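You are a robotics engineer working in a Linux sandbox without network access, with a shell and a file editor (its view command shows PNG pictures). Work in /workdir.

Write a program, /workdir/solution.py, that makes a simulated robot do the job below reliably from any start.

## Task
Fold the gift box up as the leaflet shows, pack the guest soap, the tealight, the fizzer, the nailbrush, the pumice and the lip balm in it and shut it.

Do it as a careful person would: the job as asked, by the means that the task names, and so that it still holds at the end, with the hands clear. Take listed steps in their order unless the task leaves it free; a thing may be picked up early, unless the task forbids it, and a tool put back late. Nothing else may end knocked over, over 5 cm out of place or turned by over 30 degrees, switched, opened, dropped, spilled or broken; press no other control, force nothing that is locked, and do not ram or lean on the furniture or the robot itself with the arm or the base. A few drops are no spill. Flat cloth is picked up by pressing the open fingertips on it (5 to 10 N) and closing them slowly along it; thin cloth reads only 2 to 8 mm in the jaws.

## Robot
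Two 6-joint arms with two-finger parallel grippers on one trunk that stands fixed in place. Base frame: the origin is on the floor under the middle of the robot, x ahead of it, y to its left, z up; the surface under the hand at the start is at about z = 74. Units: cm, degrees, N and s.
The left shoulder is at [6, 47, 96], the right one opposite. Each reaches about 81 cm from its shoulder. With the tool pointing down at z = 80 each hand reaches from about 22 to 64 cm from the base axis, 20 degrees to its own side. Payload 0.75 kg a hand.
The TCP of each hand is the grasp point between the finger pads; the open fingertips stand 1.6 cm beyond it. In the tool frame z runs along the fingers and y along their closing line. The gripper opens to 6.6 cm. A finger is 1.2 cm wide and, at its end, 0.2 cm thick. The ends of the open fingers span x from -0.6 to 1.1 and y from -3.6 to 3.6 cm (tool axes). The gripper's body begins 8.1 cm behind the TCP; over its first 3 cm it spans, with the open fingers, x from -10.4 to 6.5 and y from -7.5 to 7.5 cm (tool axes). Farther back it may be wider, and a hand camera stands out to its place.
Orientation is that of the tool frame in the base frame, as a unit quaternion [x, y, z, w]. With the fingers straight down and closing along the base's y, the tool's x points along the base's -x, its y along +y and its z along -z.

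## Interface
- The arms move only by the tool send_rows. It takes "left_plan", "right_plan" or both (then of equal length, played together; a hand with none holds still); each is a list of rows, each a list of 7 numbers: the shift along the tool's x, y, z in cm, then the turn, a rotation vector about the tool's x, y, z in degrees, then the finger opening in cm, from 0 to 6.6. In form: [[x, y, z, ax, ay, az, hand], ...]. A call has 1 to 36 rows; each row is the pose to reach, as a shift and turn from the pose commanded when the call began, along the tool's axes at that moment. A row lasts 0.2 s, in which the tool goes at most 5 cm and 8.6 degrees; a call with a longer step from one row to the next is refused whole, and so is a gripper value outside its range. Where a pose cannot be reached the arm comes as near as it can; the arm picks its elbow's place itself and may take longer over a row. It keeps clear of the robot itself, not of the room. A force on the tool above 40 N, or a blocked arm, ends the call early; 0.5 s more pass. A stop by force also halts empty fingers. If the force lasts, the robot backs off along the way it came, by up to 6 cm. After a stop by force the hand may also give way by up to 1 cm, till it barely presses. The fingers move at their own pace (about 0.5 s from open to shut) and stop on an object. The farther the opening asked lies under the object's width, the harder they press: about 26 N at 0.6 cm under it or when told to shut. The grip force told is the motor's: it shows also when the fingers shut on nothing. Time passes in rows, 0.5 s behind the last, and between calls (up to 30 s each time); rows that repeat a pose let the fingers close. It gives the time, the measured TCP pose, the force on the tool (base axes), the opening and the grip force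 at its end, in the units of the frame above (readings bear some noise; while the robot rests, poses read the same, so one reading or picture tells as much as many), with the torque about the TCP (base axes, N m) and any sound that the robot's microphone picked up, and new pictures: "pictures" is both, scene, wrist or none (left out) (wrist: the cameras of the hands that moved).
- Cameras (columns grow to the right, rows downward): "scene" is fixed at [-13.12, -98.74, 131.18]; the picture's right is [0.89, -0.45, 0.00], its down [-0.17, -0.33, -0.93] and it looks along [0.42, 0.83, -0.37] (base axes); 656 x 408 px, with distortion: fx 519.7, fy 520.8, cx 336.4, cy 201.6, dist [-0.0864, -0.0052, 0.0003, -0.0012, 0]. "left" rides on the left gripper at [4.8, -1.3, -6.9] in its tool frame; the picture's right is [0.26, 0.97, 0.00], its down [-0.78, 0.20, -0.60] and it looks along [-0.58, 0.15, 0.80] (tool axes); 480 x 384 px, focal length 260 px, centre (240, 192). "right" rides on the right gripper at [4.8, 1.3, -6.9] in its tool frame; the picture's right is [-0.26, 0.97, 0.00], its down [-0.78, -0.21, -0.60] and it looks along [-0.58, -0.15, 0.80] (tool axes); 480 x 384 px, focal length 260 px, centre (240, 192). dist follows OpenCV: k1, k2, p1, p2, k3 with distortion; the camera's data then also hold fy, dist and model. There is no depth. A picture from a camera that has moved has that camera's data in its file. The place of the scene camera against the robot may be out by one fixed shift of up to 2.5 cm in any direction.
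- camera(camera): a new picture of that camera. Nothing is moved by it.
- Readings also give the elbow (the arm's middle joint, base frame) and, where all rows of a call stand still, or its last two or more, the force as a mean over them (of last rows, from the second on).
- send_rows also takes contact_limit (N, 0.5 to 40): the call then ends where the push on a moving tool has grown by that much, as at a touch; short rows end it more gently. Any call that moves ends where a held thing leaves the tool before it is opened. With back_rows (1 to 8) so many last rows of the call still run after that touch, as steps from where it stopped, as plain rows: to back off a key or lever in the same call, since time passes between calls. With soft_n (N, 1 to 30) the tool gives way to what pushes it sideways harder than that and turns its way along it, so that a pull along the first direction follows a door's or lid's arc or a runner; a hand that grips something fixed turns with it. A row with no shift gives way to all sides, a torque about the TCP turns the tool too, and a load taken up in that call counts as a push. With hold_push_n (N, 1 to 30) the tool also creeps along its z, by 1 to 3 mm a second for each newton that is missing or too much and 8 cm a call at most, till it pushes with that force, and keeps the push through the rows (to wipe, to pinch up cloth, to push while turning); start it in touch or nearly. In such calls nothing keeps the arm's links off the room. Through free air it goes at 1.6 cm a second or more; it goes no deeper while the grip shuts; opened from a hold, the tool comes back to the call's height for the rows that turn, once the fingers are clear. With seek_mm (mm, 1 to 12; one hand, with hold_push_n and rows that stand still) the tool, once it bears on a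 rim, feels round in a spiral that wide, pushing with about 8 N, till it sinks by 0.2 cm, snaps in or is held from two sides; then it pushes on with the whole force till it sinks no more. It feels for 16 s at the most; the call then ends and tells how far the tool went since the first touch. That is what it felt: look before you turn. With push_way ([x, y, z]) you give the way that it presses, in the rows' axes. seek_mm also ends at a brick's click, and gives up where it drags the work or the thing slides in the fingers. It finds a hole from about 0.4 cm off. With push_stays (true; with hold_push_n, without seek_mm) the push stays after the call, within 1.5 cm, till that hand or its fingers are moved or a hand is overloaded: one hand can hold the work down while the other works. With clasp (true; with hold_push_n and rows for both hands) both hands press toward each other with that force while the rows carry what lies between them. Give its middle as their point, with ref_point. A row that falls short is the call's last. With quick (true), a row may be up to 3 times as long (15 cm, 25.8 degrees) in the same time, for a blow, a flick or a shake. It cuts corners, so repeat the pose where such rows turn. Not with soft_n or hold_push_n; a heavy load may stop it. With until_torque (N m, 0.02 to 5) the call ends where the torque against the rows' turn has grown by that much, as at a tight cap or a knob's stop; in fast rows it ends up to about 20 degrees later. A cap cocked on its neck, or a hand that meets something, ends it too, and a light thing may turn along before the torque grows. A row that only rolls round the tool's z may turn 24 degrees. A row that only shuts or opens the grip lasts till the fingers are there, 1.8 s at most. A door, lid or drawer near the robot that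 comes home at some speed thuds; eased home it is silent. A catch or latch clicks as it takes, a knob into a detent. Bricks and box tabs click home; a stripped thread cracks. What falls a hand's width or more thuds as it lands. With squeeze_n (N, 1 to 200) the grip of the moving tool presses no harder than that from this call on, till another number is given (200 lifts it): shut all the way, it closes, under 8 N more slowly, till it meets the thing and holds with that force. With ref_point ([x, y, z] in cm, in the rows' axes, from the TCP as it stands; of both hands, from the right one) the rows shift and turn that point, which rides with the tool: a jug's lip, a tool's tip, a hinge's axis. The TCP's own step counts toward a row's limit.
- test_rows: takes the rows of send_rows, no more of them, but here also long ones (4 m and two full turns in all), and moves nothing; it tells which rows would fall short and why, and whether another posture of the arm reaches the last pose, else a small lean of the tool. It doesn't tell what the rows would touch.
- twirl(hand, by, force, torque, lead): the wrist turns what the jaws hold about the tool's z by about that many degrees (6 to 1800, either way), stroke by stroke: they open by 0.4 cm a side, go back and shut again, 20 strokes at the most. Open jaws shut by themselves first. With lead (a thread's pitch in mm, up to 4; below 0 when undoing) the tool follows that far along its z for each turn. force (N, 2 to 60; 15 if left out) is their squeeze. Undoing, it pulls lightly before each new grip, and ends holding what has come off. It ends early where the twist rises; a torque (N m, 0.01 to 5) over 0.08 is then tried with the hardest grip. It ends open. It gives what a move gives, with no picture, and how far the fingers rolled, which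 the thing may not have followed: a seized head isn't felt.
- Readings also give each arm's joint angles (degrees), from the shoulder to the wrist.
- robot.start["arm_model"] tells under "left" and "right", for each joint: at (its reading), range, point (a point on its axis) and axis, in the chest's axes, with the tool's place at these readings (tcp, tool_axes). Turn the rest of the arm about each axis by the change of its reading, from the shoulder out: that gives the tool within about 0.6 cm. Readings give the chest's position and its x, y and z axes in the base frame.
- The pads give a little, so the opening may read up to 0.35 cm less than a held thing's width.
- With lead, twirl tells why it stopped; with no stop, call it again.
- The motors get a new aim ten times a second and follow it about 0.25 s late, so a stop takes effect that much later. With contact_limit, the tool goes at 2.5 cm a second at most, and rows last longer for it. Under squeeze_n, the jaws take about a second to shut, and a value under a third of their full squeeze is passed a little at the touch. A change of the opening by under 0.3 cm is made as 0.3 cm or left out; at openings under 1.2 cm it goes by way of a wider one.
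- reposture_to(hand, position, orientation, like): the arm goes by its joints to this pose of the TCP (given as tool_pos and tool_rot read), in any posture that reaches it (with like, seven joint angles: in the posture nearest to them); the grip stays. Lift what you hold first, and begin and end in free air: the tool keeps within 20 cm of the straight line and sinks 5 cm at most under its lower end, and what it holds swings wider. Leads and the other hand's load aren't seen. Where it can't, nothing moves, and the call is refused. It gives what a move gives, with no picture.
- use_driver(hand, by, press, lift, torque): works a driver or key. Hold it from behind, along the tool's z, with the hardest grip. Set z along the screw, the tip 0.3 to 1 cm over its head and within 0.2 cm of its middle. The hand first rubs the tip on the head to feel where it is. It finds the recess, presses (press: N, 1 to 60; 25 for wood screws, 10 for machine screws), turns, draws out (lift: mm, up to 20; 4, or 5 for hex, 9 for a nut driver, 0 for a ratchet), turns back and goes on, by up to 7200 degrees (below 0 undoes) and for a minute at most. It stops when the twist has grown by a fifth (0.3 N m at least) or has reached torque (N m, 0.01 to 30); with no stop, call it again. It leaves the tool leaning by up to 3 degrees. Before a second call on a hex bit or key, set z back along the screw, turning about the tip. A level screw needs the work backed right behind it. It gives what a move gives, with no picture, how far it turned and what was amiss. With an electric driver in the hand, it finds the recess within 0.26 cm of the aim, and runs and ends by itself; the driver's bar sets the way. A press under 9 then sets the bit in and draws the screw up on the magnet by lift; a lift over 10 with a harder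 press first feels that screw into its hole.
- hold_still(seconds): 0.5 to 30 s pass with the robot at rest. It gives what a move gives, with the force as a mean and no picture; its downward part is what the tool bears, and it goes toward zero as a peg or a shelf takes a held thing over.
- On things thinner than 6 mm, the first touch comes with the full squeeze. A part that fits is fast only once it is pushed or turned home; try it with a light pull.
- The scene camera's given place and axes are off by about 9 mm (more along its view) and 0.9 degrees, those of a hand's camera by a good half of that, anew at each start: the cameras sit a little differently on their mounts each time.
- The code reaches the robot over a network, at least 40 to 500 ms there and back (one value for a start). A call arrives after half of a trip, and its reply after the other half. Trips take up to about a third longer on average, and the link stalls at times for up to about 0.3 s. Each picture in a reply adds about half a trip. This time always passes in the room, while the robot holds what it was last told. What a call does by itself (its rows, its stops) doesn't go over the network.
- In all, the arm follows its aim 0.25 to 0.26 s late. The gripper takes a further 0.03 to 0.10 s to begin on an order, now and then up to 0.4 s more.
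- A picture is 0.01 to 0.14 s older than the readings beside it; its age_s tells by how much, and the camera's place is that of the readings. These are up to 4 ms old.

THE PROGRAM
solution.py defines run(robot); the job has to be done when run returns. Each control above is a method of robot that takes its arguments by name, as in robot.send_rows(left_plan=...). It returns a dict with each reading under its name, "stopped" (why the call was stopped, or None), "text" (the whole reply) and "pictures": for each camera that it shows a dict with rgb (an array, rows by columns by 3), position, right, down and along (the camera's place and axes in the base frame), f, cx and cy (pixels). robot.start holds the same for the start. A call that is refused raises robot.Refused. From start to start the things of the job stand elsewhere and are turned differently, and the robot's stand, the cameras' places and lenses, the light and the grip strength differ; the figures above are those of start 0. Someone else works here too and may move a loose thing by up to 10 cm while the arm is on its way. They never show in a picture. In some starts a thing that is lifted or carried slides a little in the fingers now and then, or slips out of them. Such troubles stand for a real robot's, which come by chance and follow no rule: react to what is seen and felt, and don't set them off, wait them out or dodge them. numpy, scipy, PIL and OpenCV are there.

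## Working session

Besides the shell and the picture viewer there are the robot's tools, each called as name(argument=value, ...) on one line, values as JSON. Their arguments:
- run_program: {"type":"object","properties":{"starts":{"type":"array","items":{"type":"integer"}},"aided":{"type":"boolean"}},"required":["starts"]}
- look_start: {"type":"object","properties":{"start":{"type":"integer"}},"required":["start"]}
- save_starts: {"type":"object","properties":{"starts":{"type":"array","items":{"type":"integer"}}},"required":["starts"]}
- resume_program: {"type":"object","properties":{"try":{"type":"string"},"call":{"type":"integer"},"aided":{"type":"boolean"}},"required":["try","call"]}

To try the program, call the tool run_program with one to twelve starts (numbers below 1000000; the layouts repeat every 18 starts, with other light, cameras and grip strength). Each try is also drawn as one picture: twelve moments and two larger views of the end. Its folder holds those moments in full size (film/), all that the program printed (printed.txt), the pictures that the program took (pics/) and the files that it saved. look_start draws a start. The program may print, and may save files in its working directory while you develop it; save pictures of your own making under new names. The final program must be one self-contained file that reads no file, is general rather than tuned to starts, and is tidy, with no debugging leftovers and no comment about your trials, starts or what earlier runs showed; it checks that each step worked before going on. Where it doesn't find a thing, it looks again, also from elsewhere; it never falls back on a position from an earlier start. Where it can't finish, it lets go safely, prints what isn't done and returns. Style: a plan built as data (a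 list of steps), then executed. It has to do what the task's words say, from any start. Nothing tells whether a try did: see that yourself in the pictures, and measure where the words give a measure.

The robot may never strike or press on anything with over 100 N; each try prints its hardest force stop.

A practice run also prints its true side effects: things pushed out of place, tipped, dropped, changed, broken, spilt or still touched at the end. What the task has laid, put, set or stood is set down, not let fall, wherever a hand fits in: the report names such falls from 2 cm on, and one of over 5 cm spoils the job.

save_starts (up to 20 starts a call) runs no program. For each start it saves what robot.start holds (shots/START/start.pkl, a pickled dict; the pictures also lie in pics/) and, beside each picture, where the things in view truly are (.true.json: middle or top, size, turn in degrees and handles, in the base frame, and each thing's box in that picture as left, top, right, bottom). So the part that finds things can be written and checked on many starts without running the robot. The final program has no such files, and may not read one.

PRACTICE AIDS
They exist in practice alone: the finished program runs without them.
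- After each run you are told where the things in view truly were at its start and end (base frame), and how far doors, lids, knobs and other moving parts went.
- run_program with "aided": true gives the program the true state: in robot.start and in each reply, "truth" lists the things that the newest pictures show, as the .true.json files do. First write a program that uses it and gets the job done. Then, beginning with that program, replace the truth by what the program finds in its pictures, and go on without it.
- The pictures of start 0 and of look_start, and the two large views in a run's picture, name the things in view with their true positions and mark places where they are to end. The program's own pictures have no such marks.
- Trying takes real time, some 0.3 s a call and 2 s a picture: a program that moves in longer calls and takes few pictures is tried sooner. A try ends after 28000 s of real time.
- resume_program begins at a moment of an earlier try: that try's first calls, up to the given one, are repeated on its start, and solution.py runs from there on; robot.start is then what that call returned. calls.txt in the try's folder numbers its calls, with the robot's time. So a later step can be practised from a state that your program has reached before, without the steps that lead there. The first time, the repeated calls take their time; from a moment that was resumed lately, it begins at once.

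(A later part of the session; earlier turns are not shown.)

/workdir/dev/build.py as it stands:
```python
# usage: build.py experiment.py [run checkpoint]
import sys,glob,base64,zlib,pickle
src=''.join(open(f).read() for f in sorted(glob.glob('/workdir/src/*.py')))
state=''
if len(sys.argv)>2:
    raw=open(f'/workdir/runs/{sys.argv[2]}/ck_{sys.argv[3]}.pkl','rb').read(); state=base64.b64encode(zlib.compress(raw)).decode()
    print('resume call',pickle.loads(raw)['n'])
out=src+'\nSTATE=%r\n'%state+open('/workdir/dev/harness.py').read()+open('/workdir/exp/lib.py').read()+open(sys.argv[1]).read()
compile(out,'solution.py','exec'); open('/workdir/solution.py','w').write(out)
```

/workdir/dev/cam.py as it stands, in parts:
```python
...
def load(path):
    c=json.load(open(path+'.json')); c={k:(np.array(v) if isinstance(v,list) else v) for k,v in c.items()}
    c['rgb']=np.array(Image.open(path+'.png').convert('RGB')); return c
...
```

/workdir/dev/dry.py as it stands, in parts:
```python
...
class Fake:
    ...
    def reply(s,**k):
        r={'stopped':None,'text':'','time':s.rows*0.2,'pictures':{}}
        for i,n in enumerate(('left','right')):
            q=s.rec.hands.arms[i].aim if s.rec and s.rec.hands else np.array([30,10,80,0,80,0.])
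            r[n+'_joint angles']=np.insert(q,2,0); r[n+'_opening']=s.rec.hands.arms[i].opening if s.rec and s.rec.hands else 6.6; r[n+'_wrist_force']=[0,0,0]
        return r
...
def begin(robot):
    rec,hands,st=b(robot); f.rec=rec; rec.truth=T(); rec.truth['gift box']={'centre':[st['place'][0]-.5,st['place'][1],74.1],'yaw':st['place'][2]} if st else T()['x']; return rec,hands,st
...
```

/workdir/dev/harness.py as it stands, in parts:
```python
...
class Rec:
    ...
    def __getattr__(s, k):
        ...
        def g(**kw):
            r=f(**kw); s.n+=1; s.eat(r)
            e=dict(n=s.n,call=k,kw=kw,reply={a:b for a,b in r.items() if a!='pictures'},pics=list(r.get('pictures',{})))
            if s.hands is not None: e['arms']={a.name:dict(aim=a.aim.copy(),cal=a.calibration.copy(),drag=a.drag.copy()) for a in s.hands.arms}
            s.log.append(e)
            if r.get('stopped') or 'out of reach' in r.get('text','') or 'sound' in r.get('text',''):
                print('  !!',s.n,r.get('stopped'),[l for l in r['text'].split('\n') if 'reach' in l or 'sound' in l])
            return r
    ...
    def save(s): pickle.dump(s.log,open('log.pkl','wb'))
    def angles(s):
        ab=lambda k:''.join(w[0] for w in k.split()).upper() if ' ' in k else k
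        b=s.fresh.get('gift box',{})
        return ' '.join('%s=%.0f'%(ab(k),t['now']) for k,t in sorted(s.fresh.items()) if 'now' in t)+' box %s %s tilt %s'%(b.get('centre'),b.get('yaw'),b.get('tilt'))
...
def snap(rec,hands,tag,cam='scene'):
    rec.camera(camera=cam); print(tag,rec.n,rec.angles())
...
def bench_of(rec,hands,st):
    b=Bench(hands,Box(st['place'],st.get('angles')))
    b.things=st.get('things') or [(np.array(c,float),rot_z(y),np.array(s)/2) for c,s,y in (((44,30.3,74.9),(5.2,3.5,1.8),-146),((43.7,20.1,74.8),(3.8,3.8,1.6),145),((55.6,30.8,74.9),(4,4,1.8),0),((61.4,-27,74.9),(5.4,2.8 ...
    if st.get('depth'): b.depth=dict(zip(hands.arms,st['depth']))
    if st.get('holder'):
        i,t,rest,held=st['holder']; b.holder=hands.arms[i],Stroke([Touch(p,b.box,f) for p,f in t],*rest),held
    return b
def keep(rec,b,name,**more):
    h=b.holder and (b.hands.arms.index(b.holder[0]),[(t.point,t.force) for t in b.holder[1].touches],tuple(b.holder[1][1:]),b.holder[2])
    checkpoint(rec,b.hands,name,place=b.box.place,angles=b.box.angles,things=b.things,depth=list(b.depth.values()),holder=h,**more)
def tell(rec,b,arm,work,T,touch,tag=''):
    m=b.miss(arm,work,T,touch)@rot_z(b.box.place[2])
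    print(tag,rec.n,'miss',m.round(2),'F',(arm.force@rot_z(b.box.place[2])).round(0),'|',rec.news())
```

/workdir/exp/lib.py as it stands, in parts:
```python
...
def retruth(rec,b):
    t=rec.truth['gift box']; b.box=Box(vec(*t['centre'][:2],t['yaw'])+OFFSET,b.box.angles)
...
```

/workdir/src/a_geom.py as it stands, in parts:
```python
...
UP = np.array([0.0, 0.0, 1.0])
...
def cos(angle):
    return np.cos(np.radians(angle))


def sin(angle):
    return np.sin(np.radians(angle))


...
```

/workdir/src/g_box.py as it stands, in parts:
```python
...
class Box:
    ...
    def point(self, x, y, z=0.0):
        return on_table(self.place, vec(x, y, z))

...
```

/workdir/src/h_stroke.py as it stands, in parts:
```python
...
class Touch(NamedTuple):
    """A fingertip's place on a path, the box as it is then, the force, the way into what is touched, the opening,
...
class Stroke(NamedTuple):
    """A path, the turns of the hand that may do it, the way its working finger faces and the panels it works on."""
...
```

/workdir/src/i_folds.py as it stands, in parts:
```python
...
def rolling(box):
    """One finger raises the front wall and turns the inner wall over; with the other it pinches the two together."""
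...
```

View /workdir/v/a.png

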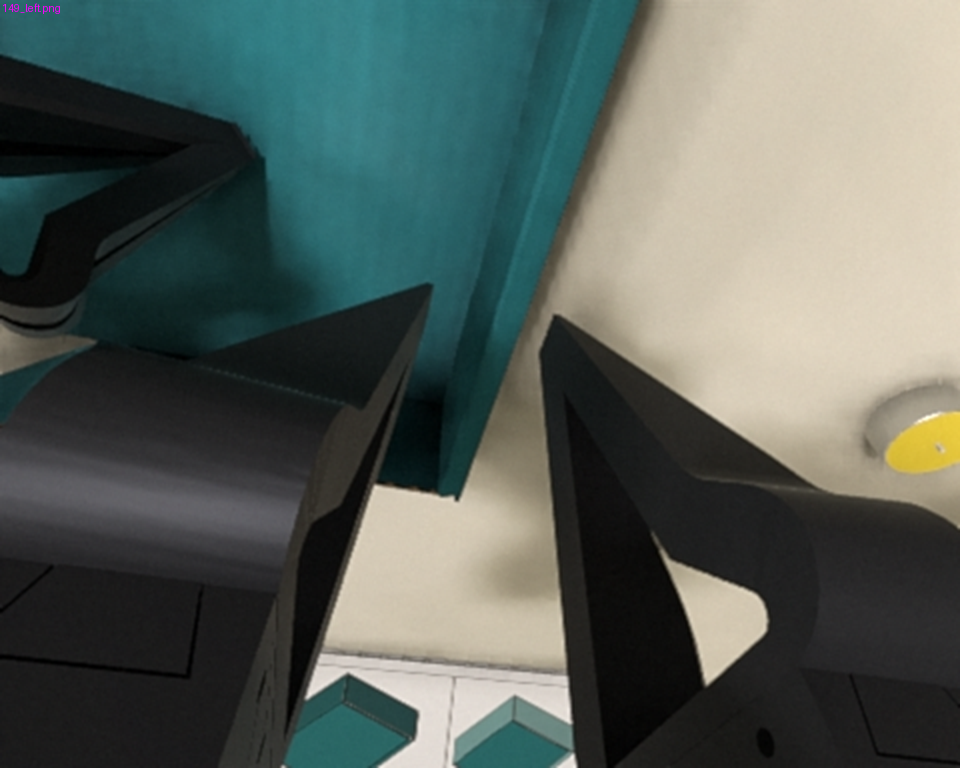

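```bash
cd /workdir && cat > exp/e23.py <<'EOF'
def run(robot):
    rec,hands,st=begin(robot); b=bench_of(rec,hands,st); arm=hands.left; T=st['T']
    try:
        snap(rec,hands,''); retruth(rec,b)
        b.box.angles.update({'front wall':90,'wall top':90,'inner wall':90})
        w=Stroke([],None)
        p=b.box.point(0,-6.95,5.1)
        b.run(arm,w,T,[Touch(p+2*UP,b.box)],5,3)
        for f in (4,8,14,20,26):
            e=Touch(p,b.box,-f*UP)
            b.run(arm,w,T,[e],3,2,pictures='scene'); tell(rec,b,arm,w,T,e,'press %d'%f)
        b.run(arm,w,T,[Touch(p+4*UP,b.box)],5,3,pictures='both'); print('up',rec.news())
        keep(rec,b,'pressed',T=T)
    finally: rec.save()
EOF
python3 dev/build.py exp/e23.py 040_start2 rolled && python3 dev/dry.py
```

```text
resume call 114
dry ok, 12 s

left min [57. 47. 58. -4. 66. 58.] max [58. 53. 61. -4. 71. 58.] step [1. 1. 1. 0. 1. 0.]
right min [ 36.  45.  98.  62.  43. 130.] max [ 36.  45.  98.  62.  43. 130.] step [0. 0. 0. 0. 0. 0.]
```

resume_program(try="040_start2", call=114, aided=true)

```text
start 2: the program ran to its end; ended at 324 s after 8 calls; force stops 0; side effects: gift box is still touched; picture: runs/041_start2/film.png
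truly, at the start (base frame, cm): gift box middle [44.0, -4.9, 74.1], turned 172.0 degrees; guest soap middle [44.0, 30.3, 74.9], turned -146.0 degrees; gift box inside top [44.0, -5.1, 74.3], turned 172.0 degrees; tealight middle [43.7, 20.1, 74.8], turned 145.0 degrees; fizzer middle [55.6, 30.8, 74.9], turned -121.0 degrees; nailbrush middle [61.4, -27.0, 74.9], turned 167.0 degrees; pumice middle [54.0, -47.4, 74.9], turned -47.0 degrees; lip balm middle [44.0, -40.2, 74.9], turned 29.0 degrees; gift box right front ear middle [34.0, 6.6, 74.1], turned to -0.0 degrees (shut 90.0, open 0.0); gift box inner wall middle [46.1, 10.0, 74.1], turned to 0.0 degrees (shut 90.0, open 0.0); gift box wall top middle [45.8, 7.4, 74.1], turned to -0.0 degrees (shut 90.0, open 0.0); gift box front wall middle [45.4, 4.8, 74.1], turned to -0.0 degrees (shut 90.0, open 0.0); gift box right back ear middle [31.3, -12.9, 74.1], turned to 0.0 degrees (shut 90.0, open 0.0); gift box right side middle [32.6, -3.3, 74.1], turned to 0.0 degrees (shut 90.0, open 0.0); gift box right lid wing middle [30.9, -22.6, 74.1], turned to 0.0 degrees (shut 90.0, open 0.0); gift box back wall middle [42.7, -14.6, 74.1], turned to -0.0 degrees (shut 90.0, open 0.0)
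truly, at the end (base frame, cm): gift box middle [37.3, -5.9, 74.1], turned 176.0 degrees; guest soap middle [44.0, 30.3, 74.9], turned -146.0 degrees; gift box inside top [37.3, -6.1, 74.3], turned 176.0 degrees; tealight middle [43.7, 20.1, 74.8], turned 145.0 degrees; fizzer middle [55.6, 30.8, 74.9], turned -121.0 degrees; nailbrush middle [61.4, -27.0, 74.9], turned 167.0 degrees; pumice middle [54.0, -47.4, 74.9], turned -47.0 degrees; lip balm middle [44.0, -40.2, 74.9], turned 29.0 degrees; gift box wall top middle [37.7, 1.2, 79.0], turned to 69.9 degrees (shut 90.0, open 0.0); gift box back wall middle [36.7, -15.7, 74.2], turned to 0.0 degrees (shut 90.0, open 0.0); gift box inner wall middle [37.7, 0.8, 76.8], turned to 107.6 degrees (shut 90.0, open 0.0); gift box front wall middle [37.7, 1.5, 76.5], turned to 89.7 degrees (shut 90.0, open 0.0); gift box left side middle [46.4, -6.5, 76.5], turned to 90.3 degrees (shut 90.0, open 0.0); gift box right side middle [28.1, -5.3, 76.5], turned to 90.0 degrees (shut 90.0, open 0.0); gift box left back ear middle [47.3, -15.8, 76.5], turned to -33.2 degrees (shut 90.0, open 0.0); gift box right back ear middle [26.1, -14.5, 76.5], turned to -34.9 degrees (shut 90.0, open 0.0)
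truly, parts that move: gift box right front ear turns from 90 (shut) to 0 (open) degrees: -0 at the start, -0 to 90.2 on the way, 89.6 at the end; gift box inner wall turns from 90 (shut) to 0 (open) degrees: 0 at the start, 0 to 109.4 on the way, 107.6 at the end; gift box wall top turns from 90 (shut) to 0 (open) degrees: -0 at the start, -0.1 to 98.4 on the way, 69.9 at the end; gift box front wall turns from 90 (shut) to 0 (open) degrees: -0 at the start, -0 to 90.6 on the way, 89.7 at the end; gift box right back ear turns from 90 (shut) to 0 (open) degrees: 0 at the start, -34.9 to 0 on the way, -34.9 at the end; gift box right side turns from 90 (shut) to 0 (open) degrees: 0 at the start, 0 to 90.1 on the way, 90 at the end; gift box right lid wing turns from 90 (shut) to 0 (open) degrees: 0 at the start, 0 to 0 on the way, 0 at the end; gift box back wall turns from 90 (shut) to 0 (open) degrees: -0 at the start, -0 to 0.1 on the way, 0 at the end
 115 BW=0 FW=90 IW=108 LBE=-33 LS=90 RFE=90 RS=90 WT=70 box [37.3, -5.9, 74.1] 176.0 tilt 0
press 4 117 miss [-0.08 -0.17  0.13] F [-4.  6. 13.] | FW=90 IW=108 LBE=-33 LS=90 RFE=90 RS=90 WT=70 box= [37.3, -5.9, 74.1] 176.0 tilt 0
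press 8 118 miss [-0.01 -0.18  0.08] F [  7. -10.  13.] | 
press 14 119 miss [-0.09 -0.17  0.13] F [-4.  3. 20.] | 
press 20 120 miss [-0.09 -0.17  0.13] F [  9. -12.  25.] | 
press 26 121 miss [-0.08 -0.13  0.09] F [ 5. -7. 32.] | 
up 
checkpoint pressed call 122 t 323.5
```

```bash
cd /workdir && python3 -c "
import pickle,glob
for r in ('039','040','041'):
  L=pickle.load(open('runs/%s_start2/log.pkl'%r,'rb'))
  for e in L:
    x=[l for l in e['reply']['text'].split('\n') if not l.startswith(('left','right','time','chest'))]
    if x: print(r,e['n'],x)
L=pickle.load(open('runs/041_start2/log.pkl','rb'))
for t in L[-1]['reply']['truth']: print(t)
" | cut -c1-330; grep -il "click" runs/*/*.txt | head; ls start0 start0/pics
```

```text
039 98 ['taken']
039 105 ['stopped in row 3 (left hand): the held thing left the tool; the commanded pose is now the measured one']
041 115 ['taken']
{'name': 'gift box', 'centre': [37.3, -5.9, 74.1], 'size': [18.3, 14.8, 0.3], 'yaw': 176.0, 'tilt': 0, 'foot_top_z': [74.0, 74.3]}
{'name': 'guest soap', 'centre': [44.0, 30.3, 74.9], 'size': [5.2, 3.5, 1.8], 'yaw': -146.0, 'tilt': 0, 'foot_top_z': [74.0, 75.8]}
{'name': 'gift box inside', 'top': [37.3, -6.1, 74.3], 'size': [15.6, 11.1], 'yaw': 176.0}
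{'name': 'tealight', 'centre': [43.7, 20.1, 74.8], 'size': [3.8, 3.8, 1.6], 'yaw': 145.0, 'tilt': 0, 'foot_top_z': [74.0, 75.6]}
{'name': 'fizzer', 'centre': [55.6, 30.8, 74.9], 'size': [4.0, 4.0, 1.8], 'yaw': -121.0, 'tilt': 0, 'foot_top_z': [74.0, 75.8]}
{'name': 'nailbrush', 'centre': [61.4, -27.0, 74.9], 'size': [5.4, 2.8, 1.9], 'yaw': 167.0, 'tilt': 0, 'foot_top_z': [74.0, 75.9]}
{'name': 'pumice', 'centre': [54.0, -47.4, 74.9], 'size': [5.0, 3.2, 1.8], 'yaw': -47.0, 'tilt': 0, 'foot_top_z': [74.0, 75.8]}
{'name': 'lip balm', 'centre': [44.0, -40.2, 74.9], 'size': [4.0, 4.0, 1.8], 'yaw': 29.0, 'tilt': 0, 'foot_top_z': [74.0, 75.8]}
{'name': 'gift box wall top', 'centre': [37.7, 1.2, 79.0], 'moves': 'turns', 'axis': [1.0, -0.06, 0.0], 'pivot': [37.7, 1.5, 78.9], 'now': 69.9, 'shut_open': [90.0, 0.0]}
{'name': 'gift box back wall', 'centre': [36.7, -15.7, 74.2], 'moves': 'turns', 'axis': [-1.0, 0.06, 0.0], 'pivot': [36.8, -13.3, 74.1], 'now': 0.0, 'shut_open': [90.0, 0.0]}
{'name': 'gift box inner wall', 'centre': [37.7, 0.8, 76.8], 'handles': [[37.7, 0.7, 75.3]], 'moves': 'turns', 'axis': [1.0, -0.06, 0.0], 'pivot': [37.7, 0.9, 79.1], 'now': 107.7, 'shut_open': [90.0, 0.0]}
{'name': 'gift box front wall', 'centre': [37.7, 1.5, 76.5], 'moves': 'turns', 'axis': [1.0, -0.06, 0.0], 'pivot': [37.7, 1.5, 74.1], 'now': 89.7, 'shut_open': [90.0, 0.0]}
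{'name': 'gift box left side', 'centre': [46.4, -6.5, 76.5], 'moves': 'turns', 'axis': [-0.06, -1.0, 0.0], 'pivot': [46.4, -6.5, 74.1], 'now': 90.3, 'shut_open': [90.0, 0.0]}
{'name': 'gift box right side', 'centre': [28.1, -5.3, 76.5], 'moves': 'turns', 'axis': [0.06, 1.0, 0.0], 'pivot': [28.1, -5.3, 74.1], 'now': 90.0, 'shut_open': [90.0, 0.0]}
{'name': 'gift box right front ear', 'centre': [31.5, 1.6, 76.5], 'handles': [[33.8, 1.4, 76.1]], 'moves': 'turns', 'axis': [0.0, 0.0, -1.0], 'pivot': [28.6, 1.7, 76.6], 'now': 89.6, 'shut_open': [90.0, 0.0]}
{'name': 'gift box left back ear', 'centre': [47.3, -15.8, 76.5], 'handles': [[48.3, -17.6, 75.6]], 'moves': 'turns', 'axis': [0.0, 0.0, -1.0], 'pivot': [46.0, -13.5, 76.6], 'now': -33.2, 'shut_open': [90.0, 0.0]}
start0:
pics

start0/pics:
000_left.json
000_left.png
000_right.json
000_right.png
000_scene.json
000_scene.png
```

```bash
cd /workdir && sed -i "s/ or 'sound' in r.get('text',''):/ or any(not l.startswith(('left','right','time','chest','taken')) for l in r.get('text','').split('\\\\n') if l):/; s/if 'reach' in l or 'sound' in l\])/if l and not l.startswith(('left','right','time','chest','taken','stopped')) or 'reach' in l])/" dev/harness.py && grep -n "print('  !!'" -B1 dev/harness.py && cat > exp/e24.py <<'EOF'
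def run(robot):
    rec,hands,st=begin(robot); b=bench_of(rec,hands,st); arm=hands.left; T=st['T']
    try:
        snap(rec,hands,'')
        w=Stroke([],None)
        def at(z,op,f=0): return Touch(b.box.point(0,-7.15+op/2,z),b.box,-f*UP,opening=op)
        w=rolling(b.box)
        b.run(arm,w,T,[at(7,2.4),at(1.8,2.4)],5,2)
        e=at(1.8,0.01); b.run(arm,w,T,[e],3,4,pictures='scene'); tell(rec,b,arm,w,T,e,'shut %.2f'%arm.gap)
        for f in (8,14,20,26):
            e=at(1.5,0.01,f)
            b.run(arm,w,T,[e],3,2,pictures='scene'); tell(rec,b,arm,w,T,e,'press %d %.2f'%(f,arm.gap))
        b.run(arm,w,T,[at(1.2,0.01),at(1.2,2.4),at(1.2,2.4),at(8,2.4)],5,3,pictures='both'); print('up',rec.news())
        keep(rec,b,'pressed',T=T)
    finally: rec.save()
EOF
python3 dev/build.py exp/e24.py 041_start2 pressed && python3 dev/dry.py
```

```text
19-            if r.get('stopped') or 'out of reach' in r.get('text','') or any(not l.startswith(('left','right','time','chest','taken')) for l in r.get('text','').split('\n') if l):
20:                print('  !!',s.n,r.get('stopped'),[l for l in r['text'].split('\n') if l and not l.startswith(('left','right','time','chest','taken','stopped')) or 'reach' in l])
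resume call 122
dry ok, 14 s

left min [57. 47. 59. -4. 61. 58.] max [57. 56. 63. -4. 70. 58.] step [0. 1. 1. 0. 1. 0.]
```

resume_program(try="041_start2", call=122, aided=true)

```text
start 2: the program ran to its end; ended at 343 s after 8 calls; force stops 0; side effects: gift box is still touched; picture: runs/042_start2/film.png
truly, at the start (base frame, cm): gift box middle [44.0, -4.9, 74.1], turned 172.0 degrees; guest soap middle [44.0, 30.3, 74.9], turned -146.0 degrees; gift box inside top [44.0, -5.1, 74.3], turned 172.0 degrees; tealight middle [43.7, 20.1, 74.8], turned 145.0 degrees; fizzer middle [55.6, 30.8, 74.9], turned -121.0 degrees; nailbrush middle [61.4, -27.0, 74.9], turned 167.0 degrees; pumice middle [54.0, -47.4, 74.9], turned -47.0 degrees; lip balm middle [44.0, -40.2, 74.9], turned 29.0 degrees; gift box right front ear middle [34.0, 6.6, 74.1], turned to -0.0 degrees (shut 90.0, open 0.0); gift box inner wall middle [46.1, 10.0, 74.1], turned to 0.0 degrees (shut 90.0, open 0.0); gift box wall top middle [45.8, 7.4, 74.1], turned to -0.0 degrees (shut 90.0, open 0.0); gift box front wall middle [45.4, 4.8, 74.1], turned to -0.0 degrees (shut 90.0, open 0.0); gift box right back ear middle [31.3, -12.9, 74.1], turned to 0.0 degrees (shut 90.0, open 0.0); gift box right side middle [32.6, -3.3, 74.1], turned to 0.0 degrees (shut 90.0, open 0.0); gift box right lid wing middle [30.9, -22.6, 74.1], turned to 0.0 degrees (shut 90.0, open 0.0); gift box back wall middle [42.7, -14.6, 74.1], turned to -0.0 degrees (shut 90.0, open 0.0)
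truly, at the end (base frame, cm): gift box middle [37.3, -5.9, 74.1], turned 176.0 degrees; guest soap middle [44.0, 30.3, 74.9], turned -146.0 degrees; gift box inside top [37.3, -6.1, 74.3], turned 176.0 degrees; tealight middle [43.7, 20.1, 74.8], turned 145.0 degrees; fizzer middle [55.6, 30.8, 74.9], turned -121.0 degrees; nailbrush middle [61.4, -27.0, 74.9], turned 167.0 degrees; pumice middle [54.0, -47.4, 74.9], turned -47.0 degrees; lip balm middle [44.0, -40.2, 74.9], turned 29.0 degrees; gift box wall top middle [37.7, 1.2, 78.9], turned to 79.7 degrees (shut 90.0, open 0.0); gift box inner wall middle [37.7, 0.8, 76.7], turned to 99.3 degrees (shut 90.0, open 0.0); gift box front wall middle [37.7, 1.5, 76.5], turned to 89.5 degrees (shut 90.0, open 0.0); gift box back wall middle [36.7, -15.6, 74.2], turned to 0.0 degrees (shut 90.0, open 0.0); gift box left side middle [46.4, -6.5, 76.5], turned to 90.3 degrees (shut 90.0, open 0.0); gift box right side middle [28.2, -5.3, 76.5], turned to 90.0 degrees (shut 90.0, open 0.0); gift box left back ear middle [47.3, -15.8, 76.5], turned to -33.2 degrees (shut 90.0, open 0.0); gift box right back ear middle [26.1, -14.4, 76.5], turned to -34.9 degrees (shut 90.0, open 0.0)
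truly, parts that move: gift box right front ear turns from 90 (shut) to 0 (open) degrees: -0 at the start, -0 to -0 on the way, -0 at the end; gift box inner wall turns from 90 (shut) to 0 (open) degrees: 0 at the start, 0 to 109.7 on the way, 99.3 at the end; gift box wall top turns from 90 (shut) to 0 (open) degrees: -0 at the start, -0 to 79.7 on the way, 79.7 at the end; gift box front wall turns from 90 (shut) to 0 (open) degrees: -0 at the start, -0 to 90 on the way, 89.5 at the end; gift box right back ear turns from 90 (shut) to 0 (open) degrees: 0 at the start, -34.9 to 0 on the way, -34.9 at the end; gift box right side turns from 90 (shut) to 0 (open) degrees: 0 at the start, 0 to 90.1 on the way, 90 at the end; gift box right lid wing turns from 90 (shut) to 0 (open) degrees: 0 at the start, 0 to 0 on the way, 0 at the end; gift box back wall turns from 90 (shut) to 0 (open) degrees: -0 at the start, -0 to -0 on the way, 0 at the end
 123 BW=0 FW=90 IW=108 LBE=-33 LS=90 RBE=-35 RS=90 WT=70 box [37.3, -5.9, 74.1] 176.0 tilt 0
shut 0.83 125 miss [ 0.01 -0.05 -0.02] F [-3.  6.  7.] | FW=90 IW=110 LBE=-33 LS=90 RBE=-35 RS=90 WT=70 box= [37.3, -5.9, 74.1] 176.0 tilt 0
press 8 0.83 126 miss [-0.04 -0.04  0.28] F [ 4. -5. 15.] | 
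press 14 0.83 127 miss [-0.04 -0.04  0.28] F [ 2. -4. 21.] | IW=109 WT=71
press 20 0.83 128 miss [-0.03 -0.05  0.24] F [ 1. -3. 26.] | IW=107 WT=73
press 26 0.85 129 miss [-0.03 -0.05  0.14] F [ 4. -6. 31.] | IW=101 WT=79
  !! 130 None ['heard: click, click']
up IW=99 WT=80
checkpoint pressed call 130 t 342.3
```

```bash
cd /workdir && cat > exp/e25.py <<'EOF'
def run(robot):
    rec,hands,st=begin(robot); b=bench_of(rec,hands,st); arm=hands.left; T=st['T']
    try:
        w=rolling(b.box)
        snap(rec,hands,''); retruth(rec,b)
        def at(z,op,f=0): return Touch(b.box.point(0,-7.15+op/2,z),b.box,-f*UP,opening=op)
        e=at(0.4,0.01); b.run(arm,w,T,[e],3,3,pictures='scene'); tell(rec,b,arm,w,T,e,'shut %.2f'%arm.gap)
        b.run(arm,w,T,[at(0.4,1.6),at(2.2,1.6)],5,2,pictures='scene'); print(rec.news())
        e=at(2.2,0.01); b.run(arm,w,T,[e],3,5,pictures='scene',squeeze_n=10); tell(rec,b,arm,w,T,e,'shut %.2f %.0f N'%(arm.gap,hands.reply['left_finger_force']))
        for f in (8,14,20,26):
            e=at(2.0,0.01,f)
            b.run(arm,w,T,[e],3,2,pictures='scene'); tell(rec,b,arm,w,T,e,'press %d %.2f'%(f,arm.gap))
        b.run(arm,w,T,[at(1.6,0.01),at(1.6,2.4),at(1.6,2.4),at(7,2.4)],5,3,pictures='scene',squeeze_n=200); print('up',rec.news())
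        b.box.angles.update({'front wall':90,'wall top':90,'inner wall':90})
        p=b.box.point(0,-6.85,5.1)
        b.run(arm,w,T,[Touch(p+2*UP,b.box)],5,3)
        for f in (8,16,26):
            e=Touch(p,b.box,-f*UP)
            b.run(arm,w,T,[e],3,2,pictures='scene'); tell(rec,b,arm,w,T,e,'top %d'%f)
        b.run(arm,w,T,[Touch(p+4*UP,b.box)],5,3,pictures='both'); print('up',rec.news())
        keep(rec,b,'pressed',T=T)
    finally: rec.save()
EOF
python3 dev/build.py exp/e25.py 040_start2 pinched && python3 dev/dry.py
```

```text
resume call 107
   with contextlib.redirect_stdout(buf): g['run'](f)
                                          ~~~~~~~~^^^
  File "/workdir/solution.py", line 1201, in run
    e=at(2.2,0.01); b.run(arm,w,T,[e],3,5,pictures='scene',squeeze_n=10); tell(rec,b,arm,w,T,e,'shut %.2f %.0f N'%(arm.gap,hands.reply['left_finger_force']))
                                                                                                                           ~~~~~~~~~~~^^^^^^^^^^^^^^^^^^^^^
KeyError: 'left_finger_force'


left min [57. 52. 61. -4. 60. 58.] max [58. 54. 62. -4. 62. 58.] step [0. 1. 0. 0. 1. 0.]
right min [ 36.  45.  98.  62.  43. 130.] max [ 36.  45.  98.  62.  43. 130.] step [0. 0. 0. 0. 0. 0.]
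```

```bash
cd /workdir && sed -i "s/r\[n+'_wrist_force'\]=\[0,0,0\]/r[n+'_wrist_force']=[0,0,0]; r[n+'_finger_force']=0/" dev/dry.py && python3 dev/dry.py | head -3
```

```text
dry ok, 25 s

left min [57. 47. 57. -4. 60. 58.] max [58. 56. 63. -4. 71. 58.] step [0. 1. 1. 0. 1. 0.]
```

resume_program(try="040_start2", call=107, aided=true)

```text
start 2: the program ran to its end; ended at 325 s after 14 calls; force stops 0; side effects: gift box is still touched; picture: runs/043_start2/film.png
truly, at the start (base frame, cm): gift box middle [44.0, -4.9, 74.1], turned 172.0 degrees; guest soap middle [44.0, 30.3, 74.9], turned -146.0 degrees; gift box inside top [44.0, -5.1, 74.3], turned 172.0 degrees; tealight middle [43.7, 20.1, 74.8], turned 145.0 degrees; fizzer middle [55.6, 30.8, 74.9], turned -121.0 degrees; nailbrush middle [61.4, -27.0, 74.9], turned 167.0 degrees; pumice middle [54.0, -47.4, 74.9], turned -47.0 degrees; lip balm middle [44.0, -40.2, 74.9], turned 29.0 degrees; gift box right front ear middle [34.0, 6.6, 74.1], turned to -0.0 degrees (shut 90.0, open 0.0); gift box inner wall middle [46.1, 10.0, 74.1], turned to 0.0 degrees (shut 90.0, open 0.0); gift box wall top middle [45.8, 7.4, 74.1], turned to -0.0 degrees (shut 90.0, open 0.0); gift box front wall middle [45.4, 4.8, 74.1], turned to -0.0 degrees (shut 90.0, open 0.0); gift box right back ear middle [31.3, -12.9, 74.1], turned to 0.0 degrees (shut 90.0, open 0.0); gift box right side middle [32.6, -3.3, 74.1], turned to 0.0 degrees (shut 90.0, open 0.0); gift box right lid wing middle [30.9, -22.6, 74.1], turned to 0.0 degrees (shut 90.0, open 0.0); gift box back wall middle [42.7, -14.6, 74.1], turned to -0.0 degrees (shut 90.0, open 0.0)
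truly, at the end (base frame, cm): gift box middle [37.5, -6.1, 74.1], turned 175.0 degrees; guest soap middle [44.0, 30.3, 74.9], turned -146.0 degrees; gift box inside top [37.5, -6.2, 74.3], turned 175.0 degrees; tealight middle [43.7, 20.1, 74.8], turned 145.0 degrees; fizzer middle [55.6, 30.8, 74.9], turned -121.0 degrees; nailbrush middle [61.4, -27.0, 74.9], turned 167.0 degrees; pumice middle [54.0, -47.4, 74.9], turned -47.0 degrees; lip balm middle [44.0, -40.2, 74.9], turned 29.0 degrees; gift box wall top middle [38.1, 1.0, 78.8], turned to 93.9 degrees (shut 90.0, open 0.0); gift box back wall middle [36.7, -15.8, 74.2], turned to 0.0 degrees (shut 90.0, open 0.0); gift box inner wall middle [38.0, 0.6, 76.5], turned to 85.2 degrees (shut 90.0, open 0.0); gift box front wall middle [38.1, 1.4, 76.5], turned to 89.4 degrees (shut 90.0, open 0.0); gift box left side middle [46.6, -6.8, 76.5], turned to 90.3 degrees (shut 90.0, open 0.0); gift box right side middle [28.4, -5.3, 76.5], turned to 90.0 degrees (shut 90.0, open 0.0); gift box left back ear middle [47.3, -16.2, 76.5], turned to -33.2 degrees (shut 90.0, open 0.0); gift box right back ear middle [26.1, -14.4, 76.5], turned to -34.9 degrees (shut 90.0, open 0.0)
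truly, parts that move: gift box right front ear turns from 90 (shut) to 0 (open) degrees: -0 at the start, -0 to 90.2 on the way, 89.6 at the end; gift box inner wall turns from 90 (shut) to 0 (open) degrees: 0 at the start, 0 to 109.5 on the way, 85.2 at the end; gift box wall top turns from 90 (shut) to 0 (open) degrees: -0 at the start, -0.1 to 98.4 on the way, 93.9 at the end; gift box front wall turns from 90 (shut) to 0 (open) degrees: -0 at the start, -0 to 90.6 on the way, 89.4 at the end; gift box right back ear turns from 90 (shut) to 0 (open) degrees: 0 at the start, -34.9 to 0 on the way, -34.9 at the end; gift box right side turns from 90 (shut) to 0 (open) degrees: 0 at the start, 0 to 90.1 on the way, 90 at the end; gift box right lid wing turns from 90 (shut) to 0 (open) degrees: 0 at the start, 0 to 0 on the way, 0 at the end; gift box back wall turns from 90 (shut) to 0 (open) degrees: -0 at the start, -0 to -0 on the way, 0 at the end
 108 BW=0 FW=89 IW=99 LFE=90 LS=90 RFE=90 RS=90 WT=73 box [37.5, -6.1, 74.1] 175.0 tilt 0
shut 0.83 109 miss [ 0.37 -0.11 -0.01] F [  9. -10.  -2.] | FW=90 IW=109 LFE=90 LS=90 RFE=90 RS=90 WT=71 box= [37.5, -6.1, 74.1] 175.0 tilt 0
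IW=108 WT=70
shut 0.87 12 N 111 miss [-0.01 -0.06  0.11] F [-5.  7. -0.] | IW=110 WT=71
  !! 112 None ['heard: click, click']
press 8 0.88 112 miss [ 0.   -0.08  0.17] F [ 4. -7. 14.] | IW=100 WT=80
press 14 0.90 113 miss [-0.02 -0.05 -0.17] F [ 0. -0. 17.] | 
press 20 0.91 114 miss [ 0.07 -0.06 -0.75] F [-2.  2. 16.] | 
press 26 0.90 115 miss [ 0.21 -0.13 -1.43] F [-5.  7. 17.] | 
up IW=99
top 8 118 miss [ 0.27 -0.12 -0.04] F [ 1. -2. 14.] | FW=91 IW=97 WT=82
top 16 119 miss [ 0.24 -0.13 -0.14] F [ 5. -7. 21.] | IW=88 WT=91
top 26 120 miss [ 0.29 -0.05 -0.19] F [-2.  2. 33.] | IW=85 WT=94
up FW=89 LBE=-33
checkpoint pressed call 121 t 324.9
```

```bash
cd /workdir && cat src/d_view.py src/e_blank.py src/f_survey.py
```

```text
# ---------------------------------------------------------------- pictures

class View:
    """A picture with its camera, and which of its pixels are card and which are robot."""

    def __init__(self, picture, arm=None):
        self.arm = arm
        self.rgb = np.asarray(picture["rgb"])
        self.focal = vec(picture["f"], picture.get("fy", picture["f"]))
        self.centre = vec(picture["cx"], picture["cy"])
        self.dist = picture.get("dist")
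        if arm is None:
            self.camera = (np.array(picture["position"], float),
                           np.column_stack([picture[k] for k in ("right", "down", "along")]))
        else:
            self.joints, self.gap = arm.joints.copy(), arm.gap
            self.camera = arm.camera(self.joints)
        colour = self.rgb.astype(np.float32)
        self.chroma = (colour[..., 1] + colour[..., 2]) / 2 - colour[..., 0]
        self.value = colour.max(2)
        self.card = self.chroma > 0.25 * (self.value + 8)
        dark = cv2.morphologyEx(((self.value < 78) & ~self.card).astype(np.uint8), cv2.MORPH_OPEN, np.ones((7, 7)))
        self.hidden = cv2.dilate(dark, np.ones((7, 7))) > 0

    def project(self, points, camera=None):
        place, axes = camera or self.camera
        local = (points - place) @ axes
        flat = local[..., :2] / np.maximum(local[..., 2:], 1e-2)
        if self.dist is not None:
            r2 = np.minimum(np.sum(flat ** 2, -1, keepdims=True), 1.5)
            flat = flat * (1 + self.dist[0] * r2 + self.dist[1] * r2 ** 2)
        return self.centre + self.focal * flat

    def lookup(self, image, pixels, outside=0.0):
        return map_coordinates(image.astype(np.float32), [pixels[..., 1] - 0.5, pixels[..., 0] - 0.5],
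                               order=1, cval=outside)

    def across(self, points, outward, along, camera=None):
        """The pixels of edge points and the picture's directions square to the edge and out of it."""
        pixels = self.project(points, camera)
        tangent = self.project(points + 0.02 * along, camera) - pixels
        normal = np.column_stack([tangent[:, 1], -tangent[:, 0]])
        normal /= np.linalg.norm(normal, axis=1, keepdims=True) + 1e-9
        side = np.sum(normal * (self.project(points + 0.02 * outward, camera) - pixels), 1)
        return pixels, normal * np.where(side < 0, -1, 1)[:, None]

    def card_edges(self, pixels, normals, window):
        """Where the card ends along each normal, nearest to the pixel: which were found, and their offsets."""
        steps = np.arange(-window - 3, window + 3.01, 0.5)
        ray = pixels[:, None] + normals[:, None] * steps[None, :, None]
        card = self.lookup(self.card, ray) >= 0.5
        free = self.lookup(self.hidden, ray, 1.0) < 0.1
        edge = card[:, 6:-7] & ~card[:, 7:-6] & card[:, :-13] & ~card[:, 12:-1] & free[:, 12:-1] & free[:, 7:-6]
        nearest = np.where(edge, np.abs(steps[6:-7]), 1e3).argmin(1)
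        profile = np.take_along_axis(self.lookup(self.chroma, ray), nearest[:, None] + np.arange(13), 1)
        share = np.clip(profile / np.maximum(profile[:, :2].mean(1, keepdims=True), 1), 0, 1)
        return edge.any(1), steps[nearest] - 0.25 + 0.5 * share.sum(1)


# ---------------------------------------------------------------- the flat blank and the calibration

CARD = 0.3
# Half the outline in the box's own axes: x across the box, y toward the lid.
OUTLINE = [[(0, -17.4), (3.2, -17.4)], [(3.4, -17.7), (6.4, -17.7)], [(6.6, -17.4), (8.64, -17.4), (8.82, -12.11)],
           [(9.35, -12.99), (12.8, -12.99), (13.7, -11.0), (13.7, -7.07)], [(13.89, -7.07), (13.89, 7.07)],
           [(13.7, 7.07), (13.7, 10.4), (12.7, 12.35), (9.35, 12.35)],
           [(9.6, 12.87), (10.68, 13.72), (11.65, 15.03), (12.6, 16.85), (12.62, 23.62), (8.72, 25.22)],
           [(8.2, 25.9), (7.12, 29.8), (0, 29.8)]]
GRID_CORNER = vec(-10, -75)
GRID_SIZE = 130, 150


def outline_samples():
    """Points on the blank's outline, with the ways out of it and along it."""
    samples = []
    for chain in OUTLINE:
        for a, b in zip(np.array(chain), np.array(chain[1:])):
            length = np.linalg.norm(b - a)
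            t = (b - a) / length
            for s in np.linspace(0.25, length - 0.25, max(2, int(length / 0.5))):
                for m in (1, -1):
                    samples.append([(m * (a[0] + t[0] * s), a[1] + t[1] * s, CARD), (m * t[1], -t[0], 0),
                                    (m * t[0], t[1], 0)])
    return np.array(samples).transpose(1, 0, 2)


def finger_samples():
    """Points on the outline of the open fingers, from the fingertips, with the ways out of it and along it."""
    samples = []
    for m in (1, -1):
        for a, b, out, count in (((0.87, 3.56, 1.6), (1.63, 5.04, -2), (1, 0, 0.3), 12),
                                 ((-0.07, 3.27, 1.6), (0.87, 3.27, 1.6), (0, -1, 0), 6),
                                 ((-1.68, 3.71, -3), (-0.07, 3.27, 1.6), (0, -1, 0), 12)):
            a, b, out = (np.array(v) * (1, m, 1) for v in (a, b, out))
            samples += [(a + (b - a) * t - TIP, out, b - a) for t in np.linspace(0.15, 0.85, count)]
    return np.array(samples).transpose(1, 0, 2)


BLANK_EDGE = outline_samples()
FINGER_EDGE = finger_samples()


def on_table(place, points):
    """Points of the box's axes in the base frame; place is its x, y and turn."""
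    return points @ rot_z(place[2]).T + (place[0], place[1], TABLE)


def card_map(view):
    """The table from above, a cell a centimetre: 1 where the view shows card, -1 where it shows none."""
    x, y = np.meshgrid(*(np.arange(n) for n in GRID_SIZE), indexing="ij")
    pixels = view.project(np.dstack([x + GRID_CORNER[0], y + GRID_CORNER[1], np.full(x.shape, TABLE)]))
    return view.lookup(np.where(view.card, 1.0, np.where(view.hidden, 0.0, -1.0)), pixels)


def match_blank(evidence, near, shift, spin):
    """The blank's place that best covers the card in a map, within a shift and a spin of another."""
    half = np.concatenate(OUTLINE)
    polygon = np.concatenate([half, half[::-1] * (-1, 1)])
    best = -np.inf, None
    for angle in near[2] + np.arange(-spin, spin + 0.1, 3):
        mask = np.zeros((65, 65), np.uint8)
        corners = (polygon @ rot_z(angle)[:2, :2].T + 32)[:, ::-1]
        cv2.fillPoly(mask, [np.round(corners * 16).astype(np.int32)], 255, cv2.LINE_AA, 4)
        score = cv2.matchTemplate(evidence, cv2.erode(mask, np.ones((2, 2))) / np.float32(255), cv2.TM_CCORR)
        x, y = np.meshgrid(*(np.arange(n) + 31.5 + c for n, c in zip(score.shape, GRID_CORNER)), indexing="ij")
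        away = np.hypot(x - near[0], y - near[1]) / shift
        score = np.where(away > 1, -np.inf, score - 4 * away ** 2 - 4 * ((angle - near[2]) / spin) ** 2)
        k = np.unravel_index(score.argmax(), score.shape)
        if score[k] > best[0]:
            best = score[k], vec(x[k], y[k], wrap(angle))
    return best


def trace_blank(view, place):
    """Fit the blank's outline to one picture. Gives the share of it that fits and the edge points found."""
    points, outward, along = BLANK_EDGE
    origin = rot_z(place[2]).T @ (view.camera[0] - (place[0], place[1], TABLE)), rot_z(place[2]).T @ view.camera[1]
    pivot = origin[0] + origin[1][:, 2] * origin[0][2] / max(-origin[1][2, 2], 0.5)

    def camera(x):
        return pivot + turn(x[3:]) @ (origin[0] - pivot) + x[:3], turn(x[3:]) @ origin[1]

    x = np.zeros(6)
    for window in (30, 22, 15, 10, 6, 4, 3):
        pixels, normals = view.across(points, outward, along, camera(x))
        found, offset = view.card_edges(pixels, normals, window)
        if found.sum() < 20:
            return 0.0, None
        target = (pixels + normals * offset[:, None])[found]

        def miss(values):
            return np.sum((view.project(points[found], camera(values)) - target) * normals[found], 1)

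        x, _ = solve(miss, x, 0, vec(2, 2, 1.5, 5, 5, 5), 2.0, window / 5)
    good = np.abs(miss(x)) < 1.0
    in_sight = np.all([view.lookup(view.hidden, pixels + k * normals, 1.0) < 0.1 for k in (-4, 4)], 0)
    return good.sum() / max(in_sight.sum(), 40), (points[found][good], target[good], normals[found][good])


def trace_fingers(views):
    """The edge points of the open fingers in an arm's pictures, or None."""
    view, arm = views[0], views[0].arm
    green = np.mean([v.rgb[..., 1] for v in views], 0)
    points, outward, along = FINGER_EDGE
    place, axes = arm.mount()
    best = 0, None
    for guess in [vec(0, 0, 0)] + [vec(x, y, 0) for x in (-0.6, 0.6) for y in (-0.5, 0.5)]:
        x = guess
        for window in (40, 30, 20, 10, 6, 4):
            pixels, normals = view.across(points, outward, along, (place + x, axes))
            steps = np.arange(-window, window + 0.01, 0.5)
            level = view.lookup(green, pixels[:, None] + normals[:, None] * steps[None, :, None], 50.0)
            rise = (level[:, 4:] - level[:, :-4]) * (level[:, :-4] < 90)
            peak = np.clip(rise.argmax(1), 2, rise.shape[1] - 3)
            weight = np.maximum(np.take_along_axis(rise, peak[:, None] + np.arange(-2, 3), 1), 1e-3)
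            target = pixels + normals * (steps[peak + 2] + weight @ np.arange(-1, 1.1, 0.5) / weight.sum(1))[:, None]
            found = weight.max(1) > 20

            def miss(values):
                return np.sum((view.project(points, (place + values, axes)) - target) * normals, 1) * found

            x, _ = solve(miss, x, 0, vec(0.6, 0.6, 0.6), 1.0, window / 6)
        good = found & (np.abs(miss(x)) < 1.0)
        if good.sum() > best[0]:
            best = good.sum(), (points[good], target[good], normals[good])
    return best[1] if best[0] > 0.6 * len(points) else None


def adjust(arms, place, traced, fingers):
    """Fit both arms' calibration and the blank's place to all traced pictures. Gives the place and each miss."""
    size = len(CALIBRATION_SPREAD)

    def misses(x):
        own = dict(zip(arms, x[3:].reshape(-1, size)))
        parts = [np.sum((view.project(on_table(x, points), view.arm.camera(view.joints, own[view.arm])) - target)
                        * normals, 1) for view, (points, target, normals) in traced]
        return parts + [2 * np.sum((view.project(points, view.arm.mount(own[view.arm])) - target) * normals, 1)
                        for view, (points, target, normals) in fingers]

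    x = np.concatenate([place] + [arm.calibration for arm in arms])
    mean = np.concatenate([place, np.zeros(size * len(arms))])
    spread = np.concatenate([vec(10, 10, 20)] + [CALIBRATION_SPREAD] * len(arms))
    for reach in (40, 10, 3):
        x, _ = solve(lambda values: np.concatenate(misses(values)), x, mean, spread, 4.0, reach, 2)
    for arm, values in zip(arms, x[3:].reshape(-1, size)):
        arm.calibration = values
    return x[:3], [float(np.sqrt(np.mean(part ** 2))) for part in misses(x)[:len(traced)]]


def survey_postures(arm, place, count):
    """Well spread postures, on the arm's own side, from which its camera sees much of the blank's outline."""
    rng = np.random.default_rng(0)
    middle = on_table(place, vec(0, 6, 0))
    tries = 1500
    tips = middle + rng.uniform((-14, 8, 9), (6, 22, 22), (tries, 3)) * (1, -arm.sign, 1)
    rots = np.array([leaning(arm.sign * a, b, c) for a, b, c in rng.uniform((-10, 0, -180), (130, 55, 180), (tries, 3))])
    q, margin = arm.reach(tips, rots)
    corners = tips[:, None] + HAND_CORNERS @ rots.transpose(0, 2, 1)
    fit = ((margin > 8) & (np.abs(q[:, 3]) < 70) & (corners[..., 2].min(1) > TABLE + 7) & (corners[..., 0].min(1) > 21)
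           & (corners[..., 0].max(1) < 54) & ((-arm.sign * (corners[..., 1] - middle[1])).min(1) > 5))
    outline = on_table(place, BLANK_EDGE[0])
    useful = []
    for joints in q[fit]:
        position, axes = arm.camera(joints)
        local = (outline - position) @ axes
        u, v = (local[:, :2] / np.maximum(local[:, 2:], 1e-2)).T
        seen = (np.abs(u) < 0.85) & (v > -0.68) & (v < np.where(np.abs(u) < 0.25, 0.6, -0.25)) & (local[:, 2] < 42)
        useful.append(seen.sum())
    q = q[fit][np.argsort(useful)[::-1][:max(fit.sum() // 3, 3 * count)]]
    chosen = [q[0]]
    while len(chosen) < count:
        apart = np.linalg.norm((q[:, None] - np.array(chosen)) / vec(12, 12, 20, 18, 14, 70), axis=2).min(1)
        chosen.append(q[apart.argmax()])
    return sorted(chosen, key=lambda joints: joints[5])


def survey(hands):
    """Find the flat blank and calibrate both arms and their cameras on it. Gives the blank's place."""
    start = hands.robot.start["pictures"]
    evidence = sum(card_map(view) for view in [View(start["scene"])] + [View(start[a.name], a) for a in hands.arms])
    places = [match_blank(evidence, vec(42, 0, angle), 30, 60)[1] for angle in (0, 180)]
    postures = {arm: survey_postures(arm, places[0], 7) for arm in hands.arms}
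    for arm in hands.arms:
        hands.anchor(arm)
    views = []
    for k in range(7):
        hands.play({arm: hands.swing(arm, postures[arm][k], WIDE_OPEN) for arm in hands.arms}, 2, pictures="wrist")
        views += [hands.view(arm) for arm in hands.arms]
    maps = [card_map(view) for view in views]
    options = []
    for place in places:
        traces = [trace_blank(view, match_blank(m, place, 9, 15)[1]) for view, m in zip(views, maps)]
        options.append((sum(share for share, _ in traces), place, traces))
        print('survey', place, np.round([share for share, _ in traces], 2))
    _, place, traces = max(options, key=lambda option: option[0])
    traced = [(view, edge) for view, (share, edge) in zip(views, traces) if share > 0.6]
    fingers = [(views[k], trace_fingers(views[k::2])) for k in (0, 1)]
    place, misses = adjust(hands.arms, place, traced, [f for f in fingers if f[1] is not None])
    print('adjusted', place, np.round(misses, 2))
    for arm in hands.arms:
        print(arm.name, arm.calibration.round(2))
    return place
```

```bash
cd /workdir && cat dev/env.py; python3 - <<'EOF'
import json,glob
seen={}
for f in glob.glob('shots/*/pics/*.true.json')+glob.glob('shots/*/*.true.json'):
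    d=json.load(open(f)); d=d if isinstance(d,list) else d.get('things',d)
    import numpy as np
    b=[t for t in d if t['name']=='gift box']
    if not b: continue
    b=b[0]; a=np.radians(b['yaw']); R=np.array([[np.cos(a),-np.sin(a),0],[np.sin(a),np.cos(a),0],[0,0,1]])
    for t in d:
        if 'moves' in t:
            seen.setdefault(t['name'],[]).append([((np.array(p)-[*b['centre'][:2],74])@R) for p in [t['pivot'],t['centre']]+t.get('handles',[])])
for k,v in sorted(seen.items()): print(k,len(v),np.mean(v,0).round(2).tolist())
EOF
```

```text
import sys,glob,pickle
exec(''.join(open(f).read() for f in sorted(glob.glob('/workdir/src/*.py'))))
np.set_printoptions(suppress=True, linewidth=200, precision=2)
def ideal_arms():
    r={n+k:v for n in('left','right') for k,v in (('_joint angles',[30,10,0,80,0,80,0]),('_opening',6.6),('_wrist_force',[0,0,0]))}
    return Arm('left',r),Arm('right',r)
gift box back wall 42 [[0.01, 7.42, 0.1], [-0.0, 9.77, 0.1]]
gift box front wall 45 [[-0.01, -7.39, 0.1], [0.0, -9.78, 0.1]]
gift box inner wall 45 [[0.01, -12.77, 0.1], [0.0, -15.1, 0.1], [0.0, -16.61, 0.1]]
gift box left back ear 9 [[-11.58, 7.07, 0.1], [-11.51, 9.71, 0.1], [-10.55, 11.72, 0.1]]
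gift box left front ear 21 [[-11.6, -7.02, 0.1], [-11.51, -9.98, 0.1], [-10.57, -12.27, 0.1]]
gift box left lid wing 15 [[-8.75, 19.01, 0.1], [-10.55, 19.3, 0.1], [-11.84, 20.38, 0.1]]
gift box left side 15 [[-9.15, -0.02, 0.1], [-11.5, -0.01, 0.1]]
gift box lid 36 [[-0.01, 12.11, 0.1], [-0.01, 19.02, 0.1]]
gift box lid flap 18 [[-0.03, 25.9, 0.1], [-0.03, 27.8, 0.1], [-0.04, 29.02, 0.1]]
gift box right back ear 36 [[11.57, 7.05, 0.1], [11.52, 9.7, 0.1], [11.1, 11.72, 0.1]]
gift box right front ear 33 [[11.59, -7.07, 0.1], [11.49, -10.0, 0.1], [11.07, -12.26, 0.1]]
gift box right lid wing 39 [[8.7, 19.03, 0.1], [10.51, 19.33, 0.1], [11.81, 20.39, 0.1]]
gift box right side 33 [[9.14, 0.01, 0.1], [11.53, -0.0, 0.1]]
gift box wall top 48 [[-0.0, -12.11, 0.1], [0.0, -12.45, 0.1]]
```

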